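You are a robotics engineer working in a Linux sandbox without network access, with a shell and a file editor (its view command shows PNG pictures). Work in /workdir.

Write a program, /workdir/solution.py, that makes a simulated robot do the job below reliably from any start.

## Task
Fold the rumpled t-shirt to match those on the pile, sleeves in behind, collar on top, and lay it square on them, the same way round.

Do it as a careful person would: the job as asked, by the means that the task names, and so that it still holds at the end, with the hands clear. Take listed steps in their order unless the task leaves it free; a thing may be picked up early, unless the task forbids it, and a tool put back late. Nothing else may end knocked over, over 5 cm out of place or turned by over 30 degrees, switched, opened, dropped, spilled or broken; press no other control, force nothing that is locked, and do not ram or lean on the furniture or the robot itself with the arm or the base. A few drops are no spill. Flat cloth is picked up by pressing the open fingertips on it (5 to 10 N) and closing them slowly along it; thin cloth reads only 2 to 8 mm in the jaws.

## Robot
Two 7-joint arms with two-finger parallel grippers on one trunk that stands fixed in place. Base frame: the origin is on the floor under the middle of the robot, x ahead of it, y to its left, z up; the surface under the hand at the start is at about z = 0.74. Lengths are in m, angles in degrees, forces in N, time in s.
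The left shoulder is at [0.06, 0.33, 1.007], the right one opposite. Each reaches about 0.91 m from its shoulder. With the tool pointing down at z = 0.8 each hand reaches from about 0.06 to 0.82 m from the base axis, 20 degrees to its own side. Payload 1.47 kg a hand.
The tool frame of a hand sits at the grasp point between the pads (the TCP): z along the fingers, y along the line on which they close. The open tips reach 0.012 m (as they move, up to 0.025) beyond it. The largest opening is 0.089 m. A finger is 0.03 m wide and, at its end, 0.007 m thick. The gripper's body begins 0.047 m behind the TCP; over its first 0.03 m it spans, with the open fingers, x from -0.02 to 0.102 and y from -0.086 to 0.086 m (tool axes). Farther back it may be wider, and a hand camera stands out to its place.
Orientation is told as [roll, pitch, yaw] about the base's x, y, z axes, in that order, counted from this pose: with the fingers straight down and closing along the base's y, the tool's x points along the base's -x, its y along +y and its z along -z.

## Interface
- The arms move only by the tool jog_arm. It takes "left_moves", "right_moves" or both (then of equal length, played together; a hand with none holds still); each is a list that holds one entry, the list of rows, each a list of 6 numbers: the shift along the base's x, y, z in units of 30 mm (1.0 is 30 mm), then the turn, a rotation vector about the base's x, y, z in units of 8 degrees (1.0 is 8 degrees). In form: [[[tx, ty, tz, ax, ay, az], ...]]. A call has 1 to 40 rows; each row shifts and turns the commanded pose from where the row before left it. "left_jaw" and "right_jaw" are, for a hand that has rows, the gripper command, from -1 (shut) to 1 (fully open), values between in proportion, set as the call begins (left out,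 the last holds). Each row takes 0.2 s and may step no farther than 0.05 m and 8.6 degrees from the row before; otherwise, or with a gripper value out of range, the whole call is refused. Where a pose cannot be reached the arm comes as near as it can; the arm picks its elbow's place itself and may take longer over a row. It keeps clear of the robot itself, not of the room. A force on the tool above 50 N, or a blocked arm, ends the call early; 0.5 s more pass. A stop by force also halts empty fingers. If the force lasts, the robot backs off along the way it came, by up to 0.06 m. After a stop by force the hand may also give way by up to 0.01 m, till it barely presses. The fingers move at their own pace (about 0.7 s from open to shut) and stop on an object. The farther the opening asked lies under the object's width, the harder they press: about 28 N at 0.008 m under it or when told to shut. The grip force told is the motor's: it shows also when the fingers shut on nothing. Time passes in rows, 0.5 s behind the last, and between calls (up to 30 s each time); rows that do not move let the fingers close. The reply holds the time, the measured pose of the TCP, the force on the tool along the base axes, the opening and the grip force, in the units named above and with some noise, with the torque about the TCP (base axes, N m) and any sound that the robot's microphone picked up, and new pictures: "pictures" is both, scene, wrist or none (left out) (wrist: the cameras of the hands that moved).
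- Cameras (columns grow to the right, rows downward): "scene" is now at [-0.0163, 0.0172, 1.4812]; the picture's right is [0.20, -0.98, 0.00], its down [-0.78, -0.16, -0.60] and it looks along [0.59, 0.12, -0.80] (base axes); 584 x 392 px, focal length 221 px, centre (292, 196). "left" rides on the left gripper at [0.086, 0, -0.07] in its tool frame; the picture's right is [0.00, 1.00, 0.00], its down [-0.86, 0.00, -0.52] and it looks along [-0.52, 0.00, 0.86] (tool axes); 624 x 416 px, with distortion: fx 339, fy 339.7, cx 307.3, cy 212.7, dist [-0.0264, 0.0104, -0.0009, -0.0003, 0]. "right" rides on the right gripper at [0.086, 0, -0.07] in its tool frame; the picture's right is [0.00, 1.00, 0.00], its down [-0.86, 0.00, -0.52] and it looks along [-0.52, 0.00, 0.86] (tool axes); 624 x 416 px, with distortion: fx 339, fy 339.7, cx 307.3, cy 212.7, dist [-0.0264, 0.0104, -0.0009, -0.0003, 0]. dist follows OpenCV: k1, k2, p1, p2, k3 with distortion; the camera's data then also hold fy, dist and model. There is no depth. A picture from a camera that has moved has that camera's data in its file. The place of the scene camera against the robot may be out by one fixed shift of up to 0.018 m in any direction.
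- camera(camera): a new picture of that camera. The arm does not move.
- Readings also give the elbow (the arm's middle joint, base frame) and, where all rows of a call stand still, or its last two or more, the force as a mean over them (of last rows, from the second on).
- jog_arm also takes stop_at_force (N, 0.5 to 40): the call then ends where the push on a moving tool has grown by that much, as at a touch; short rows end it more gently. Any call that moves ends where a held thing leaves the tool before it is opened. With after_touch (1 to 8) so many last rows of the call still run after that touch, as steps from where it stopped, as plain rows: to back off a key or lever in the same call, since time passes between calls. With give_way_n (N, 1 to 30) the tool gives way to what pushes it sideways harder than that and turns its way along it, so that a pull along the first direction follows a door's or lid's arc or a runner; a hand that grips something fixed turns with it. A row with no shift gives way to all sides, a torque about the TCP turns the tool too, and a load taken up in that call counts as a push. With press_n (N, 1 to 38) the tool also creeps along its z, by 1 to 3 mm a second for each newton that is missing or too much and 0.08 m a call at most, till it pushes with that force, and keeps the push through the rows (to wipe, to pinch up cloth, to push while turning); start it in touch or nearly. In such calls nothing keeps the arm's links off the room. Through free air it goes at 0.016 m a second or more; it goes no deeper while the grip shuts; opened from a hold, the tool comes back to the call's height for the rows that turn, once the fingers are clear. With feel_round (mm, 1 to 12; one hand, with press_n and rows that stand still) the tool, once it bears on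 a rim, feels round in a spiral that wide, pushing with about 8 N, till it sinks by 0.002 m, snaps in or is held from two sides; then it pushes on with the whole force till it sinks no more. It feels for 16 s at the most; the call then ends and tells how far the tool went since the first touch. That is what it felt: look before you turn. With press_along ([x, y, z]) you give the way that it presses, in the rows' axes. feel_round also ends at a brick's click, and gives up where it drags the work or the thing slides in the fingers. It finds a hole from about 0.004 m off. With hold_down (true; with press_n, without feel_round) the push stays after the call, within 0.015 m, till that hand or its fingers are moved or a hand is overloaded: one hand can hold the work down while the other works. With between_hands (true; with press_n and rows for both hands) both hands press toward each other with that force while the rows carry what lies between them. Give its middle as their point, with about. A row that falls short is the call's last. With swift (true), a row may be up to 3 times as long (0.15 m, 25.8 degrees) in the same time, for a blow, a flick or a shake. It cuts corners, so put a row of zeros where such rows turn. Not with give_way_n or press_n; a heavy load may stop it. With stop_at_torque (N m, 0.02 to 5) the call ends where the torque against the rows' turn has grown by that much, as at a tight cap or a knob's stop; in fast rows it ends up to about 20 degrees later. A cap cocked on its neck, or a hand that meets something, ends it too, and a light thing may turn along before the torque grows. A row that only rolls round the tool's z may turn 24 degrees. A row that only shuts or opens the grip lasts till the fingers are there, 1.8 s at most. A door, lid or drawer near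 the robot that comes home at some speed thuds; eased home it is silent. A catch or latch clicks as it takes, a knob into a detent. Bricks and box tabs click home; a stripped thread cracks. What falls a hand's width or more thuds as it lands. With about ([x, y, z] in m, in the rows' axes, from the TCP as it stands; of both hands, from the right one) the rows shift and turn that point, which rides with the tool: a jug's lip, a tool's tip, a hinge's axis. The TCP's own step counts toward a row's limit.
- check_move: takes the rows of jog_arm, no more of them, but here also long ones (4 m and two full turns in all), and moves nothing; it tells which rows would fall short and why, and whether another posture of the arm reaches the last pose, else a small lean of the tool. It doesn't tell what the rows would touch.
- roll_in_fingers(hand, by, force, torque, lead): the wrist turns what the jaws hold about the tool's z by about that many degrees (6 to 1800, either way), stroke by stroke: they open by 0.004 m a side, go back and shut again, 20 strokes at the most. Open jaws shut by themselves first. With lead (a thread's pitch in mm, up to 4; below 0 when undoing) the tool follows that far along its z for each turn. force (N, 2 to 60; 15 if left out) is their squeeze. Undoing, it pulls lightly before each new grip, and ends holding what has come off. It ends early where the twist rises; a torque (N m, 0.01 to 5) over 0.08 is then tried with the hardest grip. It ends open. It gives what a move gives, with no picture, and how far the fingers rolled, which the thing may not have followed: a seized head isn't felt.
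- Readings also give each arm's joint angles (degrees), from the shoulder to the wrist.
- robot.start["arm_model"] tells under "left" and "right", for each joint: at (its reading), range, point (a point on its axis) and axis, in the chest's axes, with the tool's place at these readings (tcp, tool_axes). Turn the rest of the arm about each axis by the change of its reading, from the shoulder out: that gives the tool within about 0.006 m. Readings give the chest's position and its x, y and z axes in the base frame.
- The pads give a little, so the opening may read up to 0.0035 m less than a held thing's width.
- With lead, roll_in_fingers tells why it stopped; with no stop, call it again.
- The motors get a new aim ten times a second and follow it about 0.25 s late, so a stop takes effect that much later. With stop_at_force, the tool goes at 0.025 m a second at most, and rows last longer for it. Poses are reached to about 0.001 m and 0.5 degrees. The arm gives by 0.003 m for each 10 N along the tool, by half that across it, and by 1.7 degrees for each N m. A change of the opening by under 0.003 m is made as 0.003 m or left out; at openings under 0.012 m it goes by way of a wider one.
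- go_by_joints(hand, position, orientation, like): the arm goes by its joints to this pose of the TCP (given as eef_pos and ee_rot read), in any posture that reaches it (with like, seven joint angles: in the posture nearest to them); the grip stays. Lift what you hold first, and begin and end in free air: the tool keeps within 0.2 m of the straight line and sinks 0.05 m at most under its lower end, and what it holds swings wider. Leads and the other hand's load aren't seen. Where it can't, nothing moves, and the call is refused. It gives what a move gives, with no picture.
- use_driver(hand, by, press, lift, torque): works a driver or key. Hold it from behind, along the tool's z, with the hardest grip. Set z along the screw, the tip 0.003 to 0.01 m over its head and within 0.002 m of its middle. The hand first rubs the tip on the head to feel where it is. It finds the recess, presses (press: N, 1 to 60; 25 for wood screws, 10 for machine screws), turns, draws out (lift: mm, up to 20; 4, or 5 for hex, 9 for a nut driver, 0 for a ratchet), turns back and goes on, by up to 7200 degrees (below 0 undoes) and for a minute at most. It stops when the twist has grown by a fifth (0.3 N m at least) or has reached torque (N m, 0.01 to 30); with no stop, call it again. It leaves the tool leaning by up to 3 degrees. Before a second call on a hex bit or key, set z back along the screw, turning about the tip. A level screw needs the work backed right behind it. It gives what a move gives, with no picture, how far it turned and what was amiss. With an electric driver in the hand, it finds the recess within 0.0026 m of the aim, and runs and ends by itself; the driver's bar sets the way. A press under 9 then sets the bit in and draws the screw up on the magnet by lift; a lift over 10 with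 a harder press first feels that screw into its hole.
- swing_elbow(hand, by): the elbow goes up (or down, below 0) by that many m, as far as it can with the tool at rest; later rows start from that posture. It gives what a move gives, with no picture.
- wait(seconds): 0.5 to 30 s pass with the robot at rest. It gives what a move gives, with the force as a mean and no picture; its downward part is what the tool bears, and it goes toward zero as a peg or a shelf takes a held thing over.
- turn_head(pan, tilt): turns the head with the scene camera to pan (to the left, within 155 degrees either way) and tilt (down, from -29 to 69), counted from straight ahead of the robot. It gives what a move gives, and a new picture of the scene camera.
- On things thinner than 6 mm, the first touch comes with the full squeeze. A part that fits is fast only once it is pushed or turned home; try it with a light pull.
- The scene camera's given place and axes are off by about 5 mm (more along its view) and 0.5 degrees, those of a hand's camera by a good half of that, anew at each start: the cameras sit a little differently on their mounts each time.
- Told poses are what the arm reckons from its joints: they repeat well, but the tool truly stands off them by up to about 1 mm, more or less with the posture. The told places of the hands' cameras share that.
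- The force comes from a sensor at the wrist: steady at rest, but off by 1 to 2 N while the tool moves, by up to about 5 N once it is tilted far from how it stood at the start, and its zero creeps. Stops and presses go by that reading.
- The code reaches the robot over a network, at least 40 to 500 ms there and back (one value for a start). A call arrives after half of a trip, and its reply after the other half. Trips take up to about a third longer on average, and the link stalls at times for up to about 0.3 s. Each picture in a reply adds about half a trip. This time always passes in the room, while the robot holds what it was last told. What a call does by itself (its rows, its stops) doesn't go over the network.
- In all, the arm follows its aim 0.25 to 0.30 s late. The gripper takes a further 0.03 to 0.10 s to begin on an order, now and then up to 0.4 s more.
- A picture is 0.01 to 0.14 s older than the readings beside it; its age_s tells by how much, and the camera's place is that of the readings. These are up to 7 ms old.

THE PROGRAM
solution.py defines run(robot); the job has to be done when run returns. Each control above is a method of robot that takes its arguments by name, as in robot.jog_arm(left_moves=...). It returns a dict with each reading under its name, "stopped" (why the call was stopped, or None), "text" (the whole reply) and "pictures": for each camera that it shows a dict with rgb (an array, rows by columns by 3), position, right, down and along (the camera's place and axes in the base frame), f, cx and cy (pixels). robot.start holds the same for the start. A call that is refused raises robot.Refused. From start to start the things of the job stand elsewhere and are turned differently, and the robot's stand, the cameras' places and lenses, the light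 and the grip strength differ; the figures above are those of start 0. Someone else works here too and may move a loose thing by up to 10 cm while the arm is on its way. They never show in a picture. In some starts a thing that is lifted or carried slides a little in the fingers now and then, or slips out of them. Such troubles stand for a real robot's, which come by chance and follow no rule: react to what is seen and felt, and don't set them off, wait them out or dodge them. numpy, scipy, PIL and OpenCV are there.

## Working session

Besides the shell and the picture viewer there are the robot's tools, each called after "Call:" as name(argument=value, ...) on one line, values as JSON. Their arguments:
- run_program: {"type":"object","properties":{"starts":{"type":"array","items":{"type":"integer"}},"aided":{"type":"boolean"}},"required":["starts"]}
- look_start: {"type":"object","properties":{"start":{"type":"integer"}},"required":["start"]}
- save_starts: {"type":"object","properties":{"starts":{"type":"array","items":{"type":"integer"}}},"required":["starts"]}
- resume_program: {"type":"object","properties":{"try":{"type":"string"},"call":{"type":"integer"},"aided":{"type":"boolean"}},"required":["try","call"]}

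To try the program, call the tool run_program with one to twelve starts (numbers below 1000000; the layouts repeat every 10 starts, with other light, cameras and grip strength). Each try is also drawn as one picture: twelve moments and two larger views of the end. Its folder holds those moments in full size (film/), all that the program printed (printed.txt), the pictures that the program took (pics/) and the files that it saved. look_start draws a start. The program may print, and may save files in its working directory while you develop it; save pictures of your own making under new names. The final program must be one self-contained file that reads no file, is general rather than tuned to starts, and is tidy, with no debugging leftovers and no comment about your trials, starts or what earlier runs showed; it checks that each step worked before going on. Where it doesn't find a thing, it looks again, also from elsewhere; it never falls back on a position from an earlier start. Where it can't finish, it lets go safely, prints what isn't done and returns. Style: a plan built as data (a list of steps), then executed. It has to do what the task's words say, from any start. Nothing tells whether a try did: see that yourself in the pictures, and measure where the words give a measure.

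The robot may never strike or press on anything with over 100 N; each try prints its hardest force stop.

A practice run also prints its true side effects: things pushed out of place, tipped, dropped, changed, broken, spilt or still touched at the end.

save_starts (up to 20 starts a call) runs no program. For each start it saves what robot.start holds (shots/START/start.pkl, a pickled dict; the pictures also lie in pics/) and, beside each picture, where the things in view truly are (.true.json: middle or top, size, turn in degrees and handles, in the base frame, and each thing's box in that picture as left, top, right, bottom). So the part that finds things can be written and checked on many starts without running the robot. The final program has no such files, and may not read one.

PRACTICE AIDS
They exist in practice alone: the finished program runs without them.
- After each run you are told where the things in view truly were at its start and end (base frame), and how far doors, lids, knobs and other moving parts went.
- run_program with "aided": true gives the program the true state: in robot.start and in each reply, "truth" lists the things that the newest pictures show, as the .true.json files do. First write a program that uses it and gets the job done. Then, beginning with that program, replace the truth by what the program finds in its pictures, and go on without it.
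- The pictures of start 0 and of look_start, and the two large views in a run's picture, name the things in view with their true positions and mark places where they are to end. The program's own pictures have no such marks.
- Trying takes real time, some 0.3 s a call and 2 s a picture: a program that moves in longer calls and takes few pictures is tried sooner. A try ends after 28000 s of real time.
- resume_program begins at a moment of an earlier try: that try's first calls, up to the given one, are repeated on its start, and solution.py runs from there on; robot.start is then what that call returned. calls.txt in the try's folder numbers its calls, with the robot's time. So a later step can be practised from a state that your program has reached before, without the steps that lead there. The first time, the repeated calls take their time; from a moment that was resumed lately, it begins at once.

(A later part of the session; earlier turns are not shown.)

View /tmp/m.png

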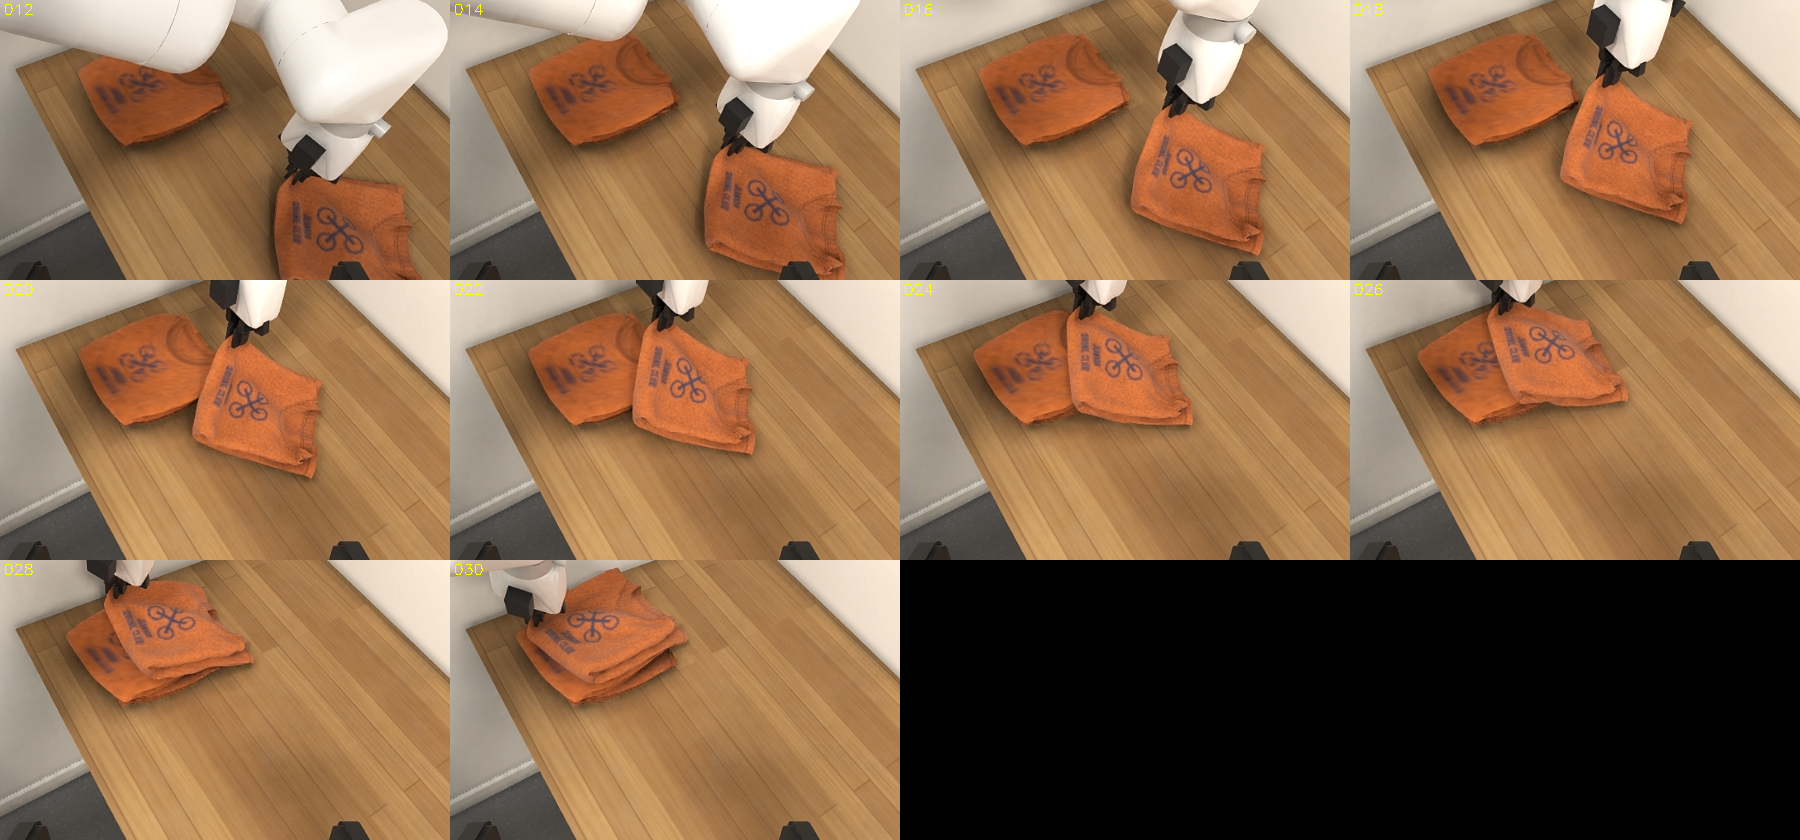

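```bash
cd /workdir/dev; ls; cat build.sh exp.sh; cat b0_head.py b1_arm.py
```

```text
a_core.py
b0_head.py
b1_arm.py
b2_see.py
b3_fit.py
b4_hands.py
b5_job.py
build.sh
calls.py
core.py
dbg.py
exp.sh
fake.py
fk2.py
flatm.py
grips.py
hooks.py
kin.py
last.py
ld.py
lib0.py
looks.py
metrics.py
mont.py
old_b4_011.py
old_b5_008.py
old_b5_010.py
old_b5_011.py
p1.py
p2.py
p3.py
p4.py
rep.sh
resume.py
ridge.py
segtest.py
shear.py
stages.py
stereo.py
story.py
tfit.py
towall.py
towm.py
tpl.py
vis0.py
watch.py
x_collar.py
x_tow.py
zoom.py
#!/bin/bash
cd /workdir/dev
cat b0_head.py b1_arm.py b2_see.py b3_fit.py > core.py
cat core.py b4_hands.py dbg.py ${1:-b5_job.py} > ../solution.py
python3 -m py_compile ../solution.py
#!/bin/bash
# exp.sh FILE "dict(...)"
cd /workdir/dev
cat b0_head.py b1_arm.py b2_see.py b3_fit.py > core.py
cat core.py b4_hands.py dbg.py b5_job.py resume.py $1 > ../solution.py
echo "V.update($2)" >> ../solution.py
python3 -m py_compile ../solution.py
import math
from collections import namedtuple
from functools import partial

import cv2
import numpy as np
from scipy import ndimage
from scipy.interpolate import CubicHermiteSpline
from scipy.spatial.transform import Rotation

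HANDS = ("left", "right")
SIDE = {"left": 1, "right": -1}
TABLE = 0.74                # height of the table top
JAW_SPAN = 0.089
UP = np.array([0, 0, 1.0, 0, 0, 0])
DOWNWARD = [0, 0, -1]
TURN = np.array([0, 0, 0, 1.0, 0, 0])
TOOL_DOWN = np.diag([-1.0, 1.0, -1.0])
WRIST_BACK, WRIST_ASIDE = 0.247, 0.076   # where the wrist's middle lies from the TCP
ARM_SPAN = 0.626            # shoulder to wrist, a little short of a straight arm
RES = 0.002                 # cell of the table map
MAP_X, MAP_Y = 1.1, 0.9     # its far left corner
MAP_SHAPE = (500, 750)


class Trouble(Exception):
    """A step did not work out."""


# ---------------------------------------------------------------- geometry

def unit(v):
    return np.asarray(v, float) / max(np.linalg.norm(v), 1e-9)


def heading(v):
    return math.degrees(math.atan2(v[1], v[0]))


def wrapped(degrees):
    return (degrees + 180) % 360 - 180


def toward(degrees):
    return np.array([math.cos(math.radians(degrees)), math.sin(math.radians(degrees))])


def pose(xy, z, yaw, lean=(0, 0)):
    """A hand's pose: place, turn about the fingers, and the way and angle by which they lean."""
    return np.array([xy[0], xy[1], z, yaw, lean[0], lean[1]], float)


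def rotation(p):
    zero = np.zeros_like(p[..., 3])
    return (Rotation.from_rotvec(np.stack([p[..., 5], -p[..., 4], zero], -1), degrees=True)
            * Rotation.from_rotvec(np.stack([zero, zero, p[..., 3]], -1), degrees=True))


def jaw(width):
    return float(np.clip(2 * width / JAW_SPAN - 1, -1, 1))


def subdivide(routes, stride, twist):
    """Cuts the hands' lists of poses into equally many steps no longer than stride and twist."""
    steps = {h: [r[0]] for h, r in routes.items()}
    for goals in list(zip(*routes.values()))[1:]:
        legs = {h: goal - steps[h][-1] for h, goal in zip(routes, goals)}
        longest = max(max(np.linalg.norm(d[:3]) / stride, (abs(d[3]) * 1.05 + np.linalg.norm(d[4:])) / twist) for d in legs.values())
        count = max(1, math.ceil(longest - 0.01))
        for h, d in legs.items():
            steps[h] += [steps[h][-1] + d * (i + 1) / count for i in range(count)]
    return {h: np.array(s) for h, s in steps.items()}


class Arm:
    """Kinematics of one arm, to tell what it reaches and where its links will go. Joints come in batches."""

    GIRTH = np.array([0.06, 0.065, 0.055, 0.05, 0.05, 0.06, 0.055, 0.05, 0.05, 0.025, 0.03, 0.03])
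    HAND = np.array([[0, 0, -0.09], [0.08, 0, -0.07], [0, 0.045, -0.07], [0, -0.045, -0.07]])

    def __init__(self, hand, start):
        model, chest = start["arm_model"][hand], np.array(start["chest position"])
        self.hand = hand
        self.at = np.radians(model["at"])
        self.points = np.array(model["point"]) + chest
        self.axes = np.array([unit(a) for a in model["axis"]])
        self.tcp = np.array(model["tcp"]) + chest
        self.tool = np.array(model["tool_axes"]).T
        self.range = np.radians(model["range"])
        self.shoulder = self.points[0]

    def forward(self, q):
        turn, shift, points, axes = np.tile(np.eye(3), (len(q), 1, 1)), np.zeros((len(q), 3)), [], []
        for point, axis, angle in zip(self.points, self.axes, (q - self.at).T):
            points.append(turn @ point + shift)
            axes.append(turn @ axis)
            turn = turn @ Rotation.from_rotvec(np.outer(angle, axis)).as_matrix()
            shift = points[-1] - turn @ point
        return turn @ self.tcp + shift, turn @ self.tool, np.stack(points, 1), np.stack(axes, 1)

    def follow(self, q, poses, swing=None, rounds=2):
        """The joints that reach the poses from q by the least change, or with the elbow swung that far to the left."""
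        want = rotation(poses).as_matrix() @ TOOL_DOWN
        for _ in range(rounds):
            tcp, tool, points, axes = self.forward(q)
            error = np.c_[poses[:, :3] - tcp, Rotation.from_matrix(want @ tool.swapaxes(1, 2)).as_rotvec()]
            columns = np.dstack([np.cross(axes, tcp[:, None] - points), axes])
            inverse = columns @ np.linalg.inv(columns.swapaxes(1, 2) @ columns + 1e-4 * np.eye(6))
            step = (inverse @ error[..., None])[..., 0]
            if swing is not None:
                left = np.cross([0, 0, 1.0], unit(poses[0, :3] - self.shoulder))
                pull = np.cross(axes, points[:, 3:4] - points) @ left * (np.arange(7) < 3)
                pull = pull - (inverse @ columns.swapaxes(1, 2) @ pull[..., None])[..., 0]
                step += pull * 25 * (swing - (points[:, 3] - self.shoulder) @ left)[:, None]
            q = q + step * np.minimum(1, 0.3 / (np.abs(step).max(1, keepdims=True) + 1e-9))
        return q

    def postures(self, poses, swing):
        bearing, side = math.radians(heading(poses[0, :2] - self.shoulder[:2])), SIDE[self.hand]
        q = np.array([[-side * bearing, -0.4, 0, 1.9, 0, 1.3, side * (math.radians(p[3] - 180) - bearing)] for p in poses])
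        return self.follow(self.follow(q, poses, rounds=10), poses, swing, rounds=30)

    def body(self, q):
        """Middles of the balls (radii: GIRTH) that stand for the arm, and the TCP."""
        tcp, tool, points, _ = self.forward(q)
        elbow, wrist, flange = points[:, 3], points[:, 5], points[:, 6]
        links = [(elbow + self.shoulder) / 2, *(elbow + (wrist - elbow) * f for f in (0, 0.25, 0.5, 0.75, 1)), (wrist + flange) / 2, flange]
        return np.concatenate([np.stack(links, 1), tcp[:, None] + self.HAND @ tool.swapaxes(1, 2)], 1), tcp

    def risk(self, q, wall):
        """How far each posture comes into the margins of wall, table, head and joint limits, in cm or the like."""
        balls = self.body(q)[0]
        mast = np.linalg.norm(balls[..., :2] - [-0.03, 0], axis=2) - self.GIRTH - 0.1
        room = np.minimum.reduce([wall - 0.055 - balls[..., 1] - self.GIRTH, balls[..., 2] - self.GIRTH - TABLE - 0.005, mast])
        play = np.minimum(q - self.range[:, 0], self.range[:, 1] - q).min(1)
        return 100 * np.maximum(-room.min(1), 0) + 20 * np.maximum(0.2 - play, 0)

    def reaches(self, p):
        fingers = rotation(p).apply([0, 0, -1.0])
        wrist = p[:3] - WRIST_BACK * fingers - self.shoulder
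        along = wrist @ fingers
        return math.hypot(along, np.linalg.norm(wrist - along * fingers) - WRIST_ASIDE) < ARM_SPAN

    def leaning(self, xy, z, yaw, least=0):
        """The pose at that place, leaning outward no more than the reach demands."""
        out = unit(np.asarray(xy) - self.shoulder[:2])
        for angle in range(least, 76, 3):
            p = pose(xy, z, yaw, out * angle)
            if self.reaches(p):
                break
        return p

    def pinch_pose(self, xy, closing, width, least=0, z=TABLE):
        """Pose with both fingertips level on the surface at xy, closing about along that heading."""
        out = np.asarray(xy) - self.shoulder[:2]
        options = [(abs(off) + angle * 0.7, off, angle) for off in range(-80, 81, 10) for angle in range(least, 46, 5)]
        for _, off, angle in sorted(options):
            yaw = closing + off - 90
            way = toward(yaw) * np.sign(toward(yaw) @ out)
            sin, cos = math.sin(math.radians(angle)), math.cos(math.radians(angle))
            tip = 0.025 - 0.013 * (width / JAW_SPAN) ** 3
            p = pose(xy - way * (0.02 * sin - 0.008 * (angle > 0) * cos), z + tip * cos + 0.009 * sin, yaw, way * angle)
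            if self.reaches(p) and self.reaches(p + UP * 0.06):
                break
        return p


def plan(arms, routes, wall, joints):
    """Picks for each hand the way round of the tool and the first posture that keep its route clearest.

    Returns the risk that remains, and for each hand the turn to add to its route and the joints to start from.
    """
    steps, options = subdivide(routes, 0.06, 12), {}
    for h, route in steps.items():
        arm = arms[h]
        neutral = 180 + heading(route[:, :2].mean(0) - arm.shoulder[:2])
        first = 180 * math.floor((neutral - (route[:, 3].min() + route[:, 3].max()) / 2) / 180)
        turns, swings = (g.ravel() for g in np.meshgrid([first, first + 180], [0, -0.05, 0.05, -0.1, 0.1, -0.16, 0.16]))
        q = begin = arm.postures(route[0] + np.outer(turns, TURN), swings)
        risk = np.max([arm.risk(joints[h] + (q - joints[h]) * f, wall) for f in (0.35, 0.7)], 0)
        awkward, balls = np.zeros(len(q)), []
        for p in route:
            q = arm.follow(q, p + np.outer(turns, TURN))
            body, tcp = arm.body(q)
            risk = np.maximum(risk, arm.risk(q, wall) + 1000 * np.maximum(np.linalg.norm(tcp - p[:3], axis=1) - 0.004, 0))
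            awkward = np.maximum(awkward, 0.1 * (q[:, 2] ** 2 + q[:, 4] ** 2) + 0.05 * q[:, 6] ** 2)
            balls.append(body)
        options[h] = turns, begin, risk, awkward, np.stack(balls, 1)
    if len(options) == 1:
        (h, (turns, begin, risk, awkward, _)), = options.items()
        i = np.argmin(risk + awkward)
        return risk[i], {h: (turns[i], begin[i])}
    left, right = options["left"], options["right"]
    gap = np.array([(np.linalg.norm(balls[None, :, :, None] - right[4][:, :, None], axis=4) - Arm.GIRTH[:, None] - Arm.GIRTH).min((1, 2, 3))
                    for balls in left[4]])
    risk = left[2][:, None] + right[2] + 100 * np.maximum(0.04 - gap, 0)
    i, j = np.unravel_index(np.argmin(risk + left[3][:, None] + right[3] - 2 * np.minimum(gap, 0.15)), risk.shape)
    return risk[i, j], {"left": (left[0][i], left[1][i]), "right": (right[0][j], right[1][j])}
```

```bash
cd /workdir/dev; cat b5_job.py
```

```text
# ---------------------------------------------------------------- the job

NARROW, WIDE = 0.03, 0.045   # openings for a pinch at a flat edge and on thick cloth


class Job:
    def __init__(self, robot):
        self.hands = Hands(robot)
        self.arm = self.hands.arm
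        self.near, self.middle = 0.33, 0.03
        self.slack = 1.0
        self.laid_by = None
        self.on_pile = False

    # ---- looking

    def views(self, back=0.0):
        for h in HANDS:
            p = pose((self.near + 0.01 - back, self.middle + SIDE[h] * (0.17 + back)), 1.3 + back, 180, (42, 0))
            swings = np.array([0, -0.05, 0.05, -0.1, 0.1])
            q = self.arm[h].postures(np.tile(p, (len(swings), 1)), swings)
            self.hands.go_by_joints(h, p, q[np.argmin(self.arm[h].risk(q, self.hands.wall - 0.03) + np.abs(swings))])
        pictures = self.hands.stay(HANDS, 1, {h: JAW_SPAN for h in HANDS}, pictures="wrist")["pictures"]
        return [View(pictures[h]) for h in HANDS]

    def survey(self):
        self.bench = b = Bench(self.views())
        self.hands.wall, self.near, self.middle = b.wall, max(b.front + 0.02, 0.33), b.middle
        self.centre = float(np.clip(0, b.right + 0.3, b.left - 0.3))
        log("bench", np.round([b.front, b.wall, b.left, b.right], 3))
        self.pile, self.pile_print = self.see_pile()
        self.width = self.pile.size[1] + 0.009
        self.look()

    def see_pile(self):
        at = self.bench.pile_at
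        p = pose((max(at[0] - 0.1, 0.36), at[1] - 0.06), 1.12, 180, (30, 6))
        p = self.hands.prepare([{"left": [p, p + UP * 0.01]}])["left"][0]
        view = View(self.hands.reach({"left": [p]}, {"left": JAW_SPAN}, rest=2, pictures="wrist")["pictures"]["left"], TABLE + 0.03)
        mask = min(blobs(view.cloth, 0.02), key=lambda m: np.linalg.norm(GRID[m].mean(0) - at))
        box, mark = Box(mask, 0), GRID[mask & view.print].mean(0)
        log("pile", box.middle.round(3), box.size.round(3), box.angle, round(box.jut, 3), "print", mark.round(3))
        return box, mark

    def look(self):
        self.seen = a, b = self.views()
        found = blobs((a.cloth | b.cloth) & ~a.wood & ~b.wood & ~grown(self.bench.pile_mask, 0.01), 0.01)
        if not found:
            raise Trouble("the shirt is not in view")
        self.mask = found[0]
        self.print = self.mask & grown(a.print, 0.004) & b.print
        self.face_up = area(self.print) > 5e-4
        log("area", round(area(self.mask), 4), "print", round(area(self.print), 4))

    def creases(self, region):
        return np.mean([view.creases(region & grown(self.mask, -0.014)) for view in self.seen])

    def inward(self, xy):
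        near = self.mask & (np.linalg.norm(GRID - xy, axis=2) < 0.05)
        return unit(GRID[near if near.any() else self.mask].mean(0) - xy)

    def bulk(self, xy):
        return area(self.mask & (np.linalg.norm(GRID - xy, axis=2) < 0.08))

    def edge_grip(self, xy, out, inset):
        """The point that far inside the outline, on the line through xy along the heading `out`."""
        line = xy + np.outer(np.arange(-0.05, 0.05, 0.001), toward(out))
        cells = np.clip(np.round(to_cell(line)).astype(int), 0, np.array(MAP_SHAPE[::-1]) - 1)
        inside = line[self.mask[cells[:, 1], cells[:, 0]]]
        return (inside[-1] if len(inside) else xy) - toward(out) * inset

    # ---- handling

    def aloft(self, hand, p):
        """A pose above p in free air, on the hand's own side."""
        side = SIDE[hand]
        y = min(side * max(side * p[1], side * self.middle + 0.16), self.hands.wall - 0.2)
        return self.arm[hand].leaning((np.clip(p[0], 0.44, 0.66), y), TABLE + 0.27, p[3])

    def approach(self, choices, width):
        """Picks one of the routes and lowers the fingers to its head; returns it."""
        whole = lambda h, r: [self.aloft(h, r[0]), r[0] + UP * 0.06, *r, r[-1] + UP * 0.06, self.aloft(h, r[-1])]
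        routes = self.hands.prepare({h: whole(h, r) for h, r in routes.items()} for routes in choices)
        self.hands.reach(part(routes, 0, 2), {h: width for h in routes}, speed=0.45)
        self.hands.reach({h: [r[2] + UP * 0.008] for h, r in routes.items()})
        return part(routes, 2, -2)

    def take(self, choices, width):
        """Pinches the cloth at the head of one of the routes; returns the rest of it."""
        routes = self.approach(choices, width)
        missed = self.hands.pinch(list(routes))
        if missed:
            log("MISSED", missed)
            deeper = {h: routes[h][0] + np.r_[self.inward(routes[h][0][:2]) * 0.008, 0.008, 0, 0, 0] for h in missed}
            self.hands.stay(missed, 2, {h: 0.02 for h in missed})
            self.hands.reach({h: [routes[h][0] + UP * 0.03] for h in missed})
            self.hands.reach({h: [p + UP * 0.03, p + UP * 0.03, p] for h, p in deeper.items()}, {h: width + 0.012 for h in missed})
            if self.hands.pinch(missed):
                raise Trouble("a pinch caught no cloth")
        return part(routes, 1)

    def let_go(self, ways, width=0.035):
        """Opens the fingers and leaves, at first along the ways."""
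        ends = {h: (self.hands.pose(h), np.r_[way, 0, 0, 0, 0]) for h, way in ways.items()}
        self.hands.move({h: [p, p, p + on + UP * 0.005, p + on + UP * 0.06] for h, (p, on) in ends.items()}, {h: width for h in ways})
        self.hands.reach({h: [self.aloft(h, p)] for h, (p, _) in ends.items()}, speed=0.45)

    def free_hands(self):
        """After a mishap: puts down on the table what the hands hold, and lifts them clear."""
        high = [h for h in HANDS if self.hands.holds(h) and self.hands.pose(h)[2] > TABLE + 0.2]
        low = [h for h in HANDS if self.hands.pose(h)[2] < TABLE + 0.2]
        if len(high) == 1:
            hand, other = high[0], HANDS[high[0] == "left"]
            p = self.hands.pose(other)
            self.hands.move({other: [self.arm[other].leaning((0.42, self.middle + SIDE[other] * 0.28), 1.2, p[3])]}, {other: WIDE})
            self.hands.move(self.lay_routes({hand: self.hands.pose(hand)[3]}, 0.08, self.middle, 0.46))
        elif high:
            span = min(np.linalg.norm(self.hands.pose("left")[:3] - self.hands.pose("right")[:3]), 0.3)
            self.hands.move(self.lay_routes({h: self.hands.pose(h)[3] for h in HANDS}, span, self.middle, 0.42))
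        if high or low:
            self.let_go({h: (0, 0) for h in high or low})
        self.laid_by = None

    # ---- spreading

    def lay_routes(self, yaws, span, y, length, away=False):
        """From the hanging shirt to the end of laying it down, toward the robot or away from it."""
        at = lambda x, z: {h: self.arm[h].leaning((x, y + SIDE[h] * span / 2), z, yaw) for h, yaw in yaws.items()}
        far, high = self.near + length + 0.06, TABLE + length + 0.04
        if away:
            edge = max(self.bench.front + 0.005, 0.3)
            end = min(max(self.bench.front + 0.025, 0.3), 0.405) + 0.44
            stops = [at(0.5, high), at(edge - 0.06, TABLE + 0.52), at(edge + 0.01, TABLE + 0.41), at(end - 0.08, TABLE + 0.09), at(end, TABLE + 0.045)]
        else:
            while not all(self.arm[h].reaches(p) for h, p in at(far, high).items()):
                far -= 0.01
            stops = [at(0.5, high), at(far, high), at(far - 0.07, high - 0.09), at(self.near + 0.1, TABLE + 0.09), at(self.near + 0.02, TABLE + 0.045)]
        return {h: [s[h] for s in stops] for h in yaws}

    def spread(self, choices, y, length, width, away=False):
        """Holds the shirt up by two points, draws them taut and lays it down. A choice gives each hand's place and closing heading."""
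        def routes_for(grips):
            line = grips["left"][0] - grips["right"][0]
            poses = {h: self.arm[h].pinch_pose(xy, closing, width) for h, (xy, closing) in grips.items()}
            lay = self.lay_routes({h: p[3] + wrapped(90 - heading(line)) for h, p in poses.items()}, np.linalg.norm(line), y, length, away)
            return {h: [p, self.arm[h].leaning(p[:2], TABLE + 0.14, p[3]), *lay[h]] for h, p in poses.items()}

        routes = self.take(map(routes_for, choices), width)
        self.hands.carry(part(routes, 0, 2), speed=0.4)
        self.hands.move({h: [self.arm[h].leaning((r[1][0], y + SIDE[h] * 0.33), r[1][2], r[1][3])] for h, r in routes.items()}, stop_at_force=3)
        if not all(self.hands.holds(h) for h in HANDS):
            raise Trouble("the cloth slipped out of the fingers")
        span = np.linalg.norm(self.hands.pose("left")[:3] - self.hands.pose("right")[:3]) - 0.012
        log("span", span)
        self.hands.carry(self.lay_routes({h: r[1][3] for h, r in routes.items()}, span, y, length, away))
        self.let_go({h: (V["retreat"] if away else -0.02, 0) for h in HANDS}, 0.03 if away else 0.06)

    def open_out(self):
        """Spreads the shirt by its two farthest ends or, after that, by one of them and the corner that hung lowest."""
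        edge = outline(self.mask & (GRID[..., 0] > self.bench.front + 0.005))[::2]
        low = edge[edge[:, 0] < self.near + 0.09]
        if self.laid_by is None or not len(low):
            gaps = np.linalg.norm(edge[:, None] - edge, axis=2)
            ends, keep = edge[list(np.unravel_index(gaps.argmax(), gaps.shape))], HANDS
        else:
            old = [low[np.argmax(SIDE[h] * low[:, 1] - 0.5 * low[:, 0])] for h in self.laid_by]
            ends = [edge[edge[:, 0].argmax()], min(old, key=self.bulk)]
            keep = [HANDS[int(ends[0][1] < ends[1][1])]]
        left, right = sorted((p + self.inward(p) * 0.022 for p in ends), key=lambda p: -p[1])
        y = self.middle - 0.05 * sum(SIDE[h] for h in keep)
        self.laid_by = None
        self.spread([{"left": (a, heading(a - b) + turn), "right": (b, heading(a - b) + turn)} for a, b in ((left, right), (right, left)) for turn in (90, 0)], y, 0.42, WIDE)
        self.laid_by = keep

    def is_spread(self):
        self.fit = fit = fitlog(Fit.best(self.mask))
        hem = np.linalg.norm(fit.corner("hem", 1) - fit.corner("hem", -1))
        log("hem", round(hem, 3))
        return fit.overlap > 0.72 and hem > 0.3

    def draw_sleeve(self):
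        """Pinches the tip of the shorter sleeve and draws it out flat."""
        fit = self.fit
        side = min((1, -1), key=lambda s: s * fit.tip(s)[1])
        own = fit.own(fit.edge)
        tip = own[np.argmax(side * own[:, 1] + V["tipward"] * own[:, 0] - (side * own[:, 1] < 0.16))]
        goal = fit.rigid([HALF["tip"][1], side * (HALF["tip"][0] - 0.008)])
        xy = fit.rigid(tip) + self.inward(fit.rigid(tip)) * 0.012
        log("draw", side, tip, xy, goal)

        def routes_for(hand, slant):
            arm = self.arm[hand]
            grip = arm.pinch_pose(xy, fit.angle + slant * side, NARROW)
            return {hand: [grip, arm.leaning(xy, TABLE + 0.05, grip[3]), arm.leaning(goal, TABLE + 0.04, grip[3])]}

        hands = HANDS if xy[1] > self.middle else HANDS[::-1]
        routes = self.take((routes_for(h, slant) for h in hands for slant in (50, 90)), NARROW)
        self.hands.carry(routes, speed=0.12)
        self.let_go({h: unit(goal - xy) * 0.015 for h in routes})

    def lay_out(self):
        """Holds the shirt up by its hem and lays it face down, with the collar toward the robot."""
        side = 1 if self.face_up else -1
        a, b = (self.fit.corner("hem", s) for s in (side, -side))
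        across = heading(a - b)
        down = across + 90 * side
        by_sides = {h: (self.edge_grip(xy - toward(down) * 0.014, out, 0.008), across) for h, xy, out in zip(HANDS, (a, b), (across, across + 180))}
        by_hem = {h: (self.edge_grip(xy - toward(across) * SIDE[h] * 0.011, down, 0.008), down) for h, xy in zip(HANDS, (a, b))}
        self.laid_by = None
        self.spread([by_sides, by_hem][::V["hem"]], self.centre, 0.46, NARROW, away=True)

    def is_flat(self, slack=1.0):
        if not self.is_spread() or self.face_up:
            return False
        fit, slack = self.fit, slack * self.slack
        body = drawn(fit.rigid(np.array([[0, -0.172], [0, 0.172], [0.42, 0.172], [0.42, -0.172]])))
        bare, creases = area(body & ~self.mask) / area(body), self.creases(grown(body, -0.026))
        log("flat bare %.3f creases %.0f" % (bare, creases * 1e4), "tips", fit.tip(1).round(3), fit.tip(-1).round(3))
        return (abs(wrapped(fit.angle - 180)) < 8 * slack and bare < 0.055 * slack and creases < 0.0042 * slack
                and abs(fit.rigid([0.24, 0])[1] - self.centre) < 0.06 and fit.rigid([0.48, 0])[0] > self.bench.front - 0.03)

    def short_sleeves(self):
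        return [side for side in (1, -1) if side * self.fit.tip(side)[1] < 0.243]

    def sleeves_open(self):
        self.fit = Fit(self.mask, self.fit.angle)
        return not self.short_sleeves()

    def sweep(self):
        """Strokes open the cuffs that lie folded on top, while the other hand holds the shirt down."""
        stops = (0.125, 0.37, 0.006), (0.21, 0.365, 0.006), (0.265, 0.36, 0.008)
        routes = self.approach([{h: [pose(self.fit.rigid([v, -SIDE[h] * u]), TABLE + 0.025 + z, self.fit.angle) for u, v, z in stops] for h in HANDS}], 0)
        for side in self.short_sleeves():
            other, hand = HANDS[::side]
            self.hands.press([other], 4, hold_down=True)
            self.hands.reach(part({hand: routes[hand]}, 0, 1))
            self.hands.move(part({hand: routes[hand]}, 1), speed=0.1, **V["guard"])
            self.hands.reach({hand: [self.hands.pose(hand) + UP * 0.05, routes[hand][0] + UP * 0.05, routes[hand][0] + UP * 0.008]})
        self.let_go({h: (0, 0) for h in HANDS}, 0)

    def turn_out(self):
        """Lifts a sleeve till the cuff under it hangs free, sets it down with the cuff outward and draws it flat."""
        fit, side = self.fit, self.short_sleeves()[0]
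        hand, out, slant = HANDS[side > 0], toward(fit.angle + 90 * side), fit.angle + 75 * side
        grip = self.arm[hand].pinch_pose(self.edge_grip(fit.rigid(fit.tip(side) - [0.008, 0]), slant, 0.012), slant, NARROW)
        way = {"a": ((-0.005, 0.04), (-0.02, 0.085), (-0.025, 0.05), (-0.07, 0.018)), "b": ((-0.01, 0.05), (-0.03, 0.11), (-0.03, 0.06), (-0.08, 0.02))}[V["unroll"]]
        routes = self.take([{hand: [grip] + [grip + np.r_[out * d, z, 0, 0, 0] for d, z in way]}], NARROW)
        self.hands.carry(routes, speed=0.12)
        self.let_go({hand: (0, 0)})
        self.look()
        if not self.sleeves_open():
            self.draw_sleeve()

    # ---- folding

    def fold_over(self, choices, width, rise, least=0.01):
        """Carries the cloth over in an arc. A choice gives each hand's place, closing heading, least lean and goal."""
        def route(hand, xy, closing, lean, goal):
            arm, height = self.arm[hand], max(rise * np.linalg.norm(goal - xy) / 2 - 0.015, least)
            grip = arm.pinch_pose(xy, closing, width, lean)
            arc = (0.08, 0.4), (0.28, 0.85), (0.5, 1), (0.72, 0.85), (0.92, 0.4), (1, 0)
            return [grip] + [arm.leaning(xy + (goal - xy) * f, TABLE + 0.04 + up * height, grip[3], lean) for f, up in arc]

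        routes = self.take(({h: route(h, *grip) for h, grip in grips.items()} for grips in choices), width)
        self.hands.carry(routes, speed=0.16)
        self.let_go({h: unit(r[-1][:2] - r[0][:2]) * 0.015 for h, r in routes.items()}, 0.04)

    def fold_side(self, side):
        """Folds one side, with its sleeve, onto the back."""
        fit, (own, other) = self.fit, HANDS[::-side]
        out, tip = fit.angle + 90 * side, fit.tip(side)
        mirrored = lambda xy: fit.rigid(fit.own(xy) * [1, -1] + [0, side * (self.width + 0.016)])

        def grips(up, slant, lean):
            hem = self.edge_grip(fit.corner("hem", side) + toward(fit.angle) * up, out, 0.008)
            cuff = self.edge_grip(fit.rigid(tip - [0.004, 0]), fit.angle + slant * side, 0.012)
            return {other: (cuff, fit.angle + slant * side, lean, mirrored(cuff)), own: (hem, out, 0, mirrored(hem))}

        choices = (grips(up, *cuff) for up in (0.022, 0.05, 0.08) for cuff in ((50, 25), (50, 35), (35, 35)))
        self.fold_over(choices, NARROW, 0.75, 0.01 if abs(tip[1]) > 0.235 else 0.05)

    def side_folded(self, side):
        half = self.width / 2
        fit = fitlog(Fit(self.mask, self.fit.angle, half if side > 0 else 1, -half))
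        own = fit.own(fit.edge)
        own = own[(own[:, 0] > 0.02) & (own[:, 0] < 0.42) & (side * own[:, 1] > 0)]
        jut, dent = (side * own[:, 1]).max() - half, half - (side * own[:, 1]).min()
        log("side jut %.3f dent %.3f" % (jut, dent))
        if fit.overlap < 0.85 or jut > 0.018 * self.slack or dent > 0.024 * self.slack or self.face_up:
            return False
        self.fit = fit
        return True

    def fold_collar(self):
        """Folds the collar end over onto the hem, so that the chest comes on top."""
        box = boxlog(Box(self.mask, self.fit.angle - 180))
        own = box.own(box.edge)
        neck, hem = np.percentile(own[:, 0], [0.5, 94])
        sides = lambda a, b: np.percentile(own[(own[:, 0] > a) & (own[:, 0] < b), 1], [20, 80])
        top, bottom, deep = sides(neck + 0.04, neck + 0.09), sides(hem - 0.1, hem - 0.03), 0.036
        log("collar", top, bottom, neck, hem)

        def grip(side, slant):
            y = side * (np.ptp(top) / 2 - 0.012)
            return (box.place([neck + deep, top.mean() + y]), box.angle - side * slant, 0,
                    box.place([hem - V["short"] - deep, bottom.mean() + y + side * 0.004 + V["shift"]]))

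        self.fold_over(({h: grip(SIDE[h], slant) for h in HANDS} for slant in (25, 0, 45)), 0.036, 0.45)

    def is_packet(self):
        self.box = box = boxlog(Box(self.mask, wrapped(self.fit.angle - 180)))
        if not self.face_up:
            return False
        log("packet print", box.own(GRID[self.print].mean(0)).round(3), "creases %.0f" % (self.creases(~grown(self.print, 0.012)) * 1e4))
        return np.all(np.abs(box.size - [0.243, self.width]) < 0.035 * self.slack) and box.jut < 0.03 * self.slack

    # ---- stacking

    def tow(self):
        """Draws the folded shirt by a corner of its fold onto the pile, on a curve that leaves it square."""
        box, pile, arm, ray = self.box, self.pile, self.arm["left"], 139
        out = toward(box.angle + ray)
        corner = box.edge[np.argmax((box.edge - box.middle) @ out - 3 * np.abs((box.edge - box.middle) @ turned(out, 90)))]
        start = corner - out * V["tow"][1]
        grip, lever = arm.pinch_pose(start, heading(out), V["tow"][0]) + UP * 0.006, np.linalg.norm(start - box.middle)
        back = 0.009 / lever
        ways = np.array([out, toward(pile.angle + ray)])
        ends = box.middle - ways[0] * back, pile.place(box.own(start) + V["offset"]) - ways[1] * (back + lever)
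        curve = CubicHermiteSpline([0, 1], ends, ways * np.linalg.norm(ends[1] - ends[0]))
        route, t = [grip], np.linspace(0, 1, 7)
        for rear, way in zip(curve(t), curve(t, 1)):
            xy = rear + unit(way) * (back + lever)
            gap = np.max(np.abs(pile.own(xy)) - pile.size / 2)
            z = min(np.interp(gap, [0.05, 0.13], [0.115, 0.05]), 0.08 + 2.5 * np.linalg.norm(rear - ends[1]))
            lean = np.interp(self.hands.wall - xy[1], [0.09, 0.25], [22, 0])
            route.append(arm.leaning(xy, TABLE + z, grip[3] + wrapped(heading(way) - heading(out))) + [0, 0, 0, 0, 0, lean])
        log("tow", np.round(route, 3)[:, :4].tolist())
        self.hands.carry(self.take([{"left": route}], V["tow"][0]), speed=0.6)
        self.let_go({"left": (0, 0)})
        self.on_pile = True

    def is_stacked(self):
        return self.on_pile

    def attempt(self, step):
        log("STEP", step.name)
        try:
            step.act(self)
        except Trouble as trouble:
            log("TROUBLE", trouble)
            self.free_hands()
        if self.on_pile:
            self.see_pile()
        else:
            self.look()


def fitlog(f):
    log("fit", f.origin.round(3), round(f.angle, 1), "miss %.4f warp %.4f overlap %.3f" % (f.miss, f.warp, f.overlap))
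    return f


def boxlog(b):
    log("box", b.middle.round(3), b.size.round(3), round(b.angle, 1), "fill %.2f jut %.3f" % (b.fill, b.jut))
    return b


# A step is tried while the shirt is ready for it and until it is done. One that is not needed may be left undone.
Step = namedtuple("Step", "name ready act done tries needed")
still_flat = partial(Job.is_flat, slack=1.4)
left_folded, right_folded = (partial(Job.side_folded, side=s) for s in (-1, 1))
PLAN = [
    Step("spread the shirt out", lambda job: True, Job.open_out, Job.is_spread, 5, True),
    Step("draw out the sleeve that it hung by", lambda job: job.laid_by and V["draw"], Job.draw_sleeve, Job.sleeves_open, 1, False),
    Step("lay it face down", Job.is_spread, Job.lay_out, Job.is_flat, 3, True),
    Step("stroke the cuffs open", still_flat, Job.sweep, Job.sleeves_open, 1, False),
    Step("turn out cuffs that lie underneath", still_flat, Job.turn_out, Job.sleeves_open, 1, False),
    Step("fold the left side in", still_flat, partial(Job.fold_side, side=-1), left_folded, 2, True),
    Step("fold the right side in", left_folded, partial(Job.fold_side, side=1), right_folded, 2, True),
    Step("fold the collar end over", right_folded, Job.fold_collar, Job.is_packet, 2, True),
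    Step("lay it on the pile", Job.is_packet, Job.tow, Job.is_stacked, 3, True),
]


def execute(job):
    """Goes through the plan, starting afresh where a step goes wrong. Returns the name of the step left undone, if any."""
    for _ in range(V["passes"]):
        for step in PLAN:
            tries = 0
            while not (done := step.done(job)) and tries < step.tries and step.ready(job):
                job.attempt(step)
                tries += 1
                if _N[0] > V["calls"]:
                    return step.name
            if step.needed and not done:
                break
        else:
            return None
        log("AFRESH", step.name)
        job.slack += 0.1
        if tries == step.tries:
            job.attempt(PLAN[0])
    return step.name


V = dict(passes=3, calls=230, retreat=0.035, hem=1, draw=1, tipward=0.8, guard=dict(stop_at_force=5), unroll="a", short=0.005, shift=-0.012, tow=(0.045, 0.02), offset=np.array([0.008, -0.01]))


def run(robot):
    try:
        k = start_no(robot)
        V.update(hem=[1, -1][k % 2], draw=k % 3 != 0, unroll="ab"[k // 2 % 2], guard=[dict(stop_at_force=5), {}][k // 6 % 2], tow=[(0.045, 0.02), (0.034, 0.014)][k // 2 % 2])
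        log("variant", V)
        job = Job(robot)
        job.survey()
        log("END", execute(job))
    except Exception:
        import traceback
        log("ERR", traceback.format_exc())
```

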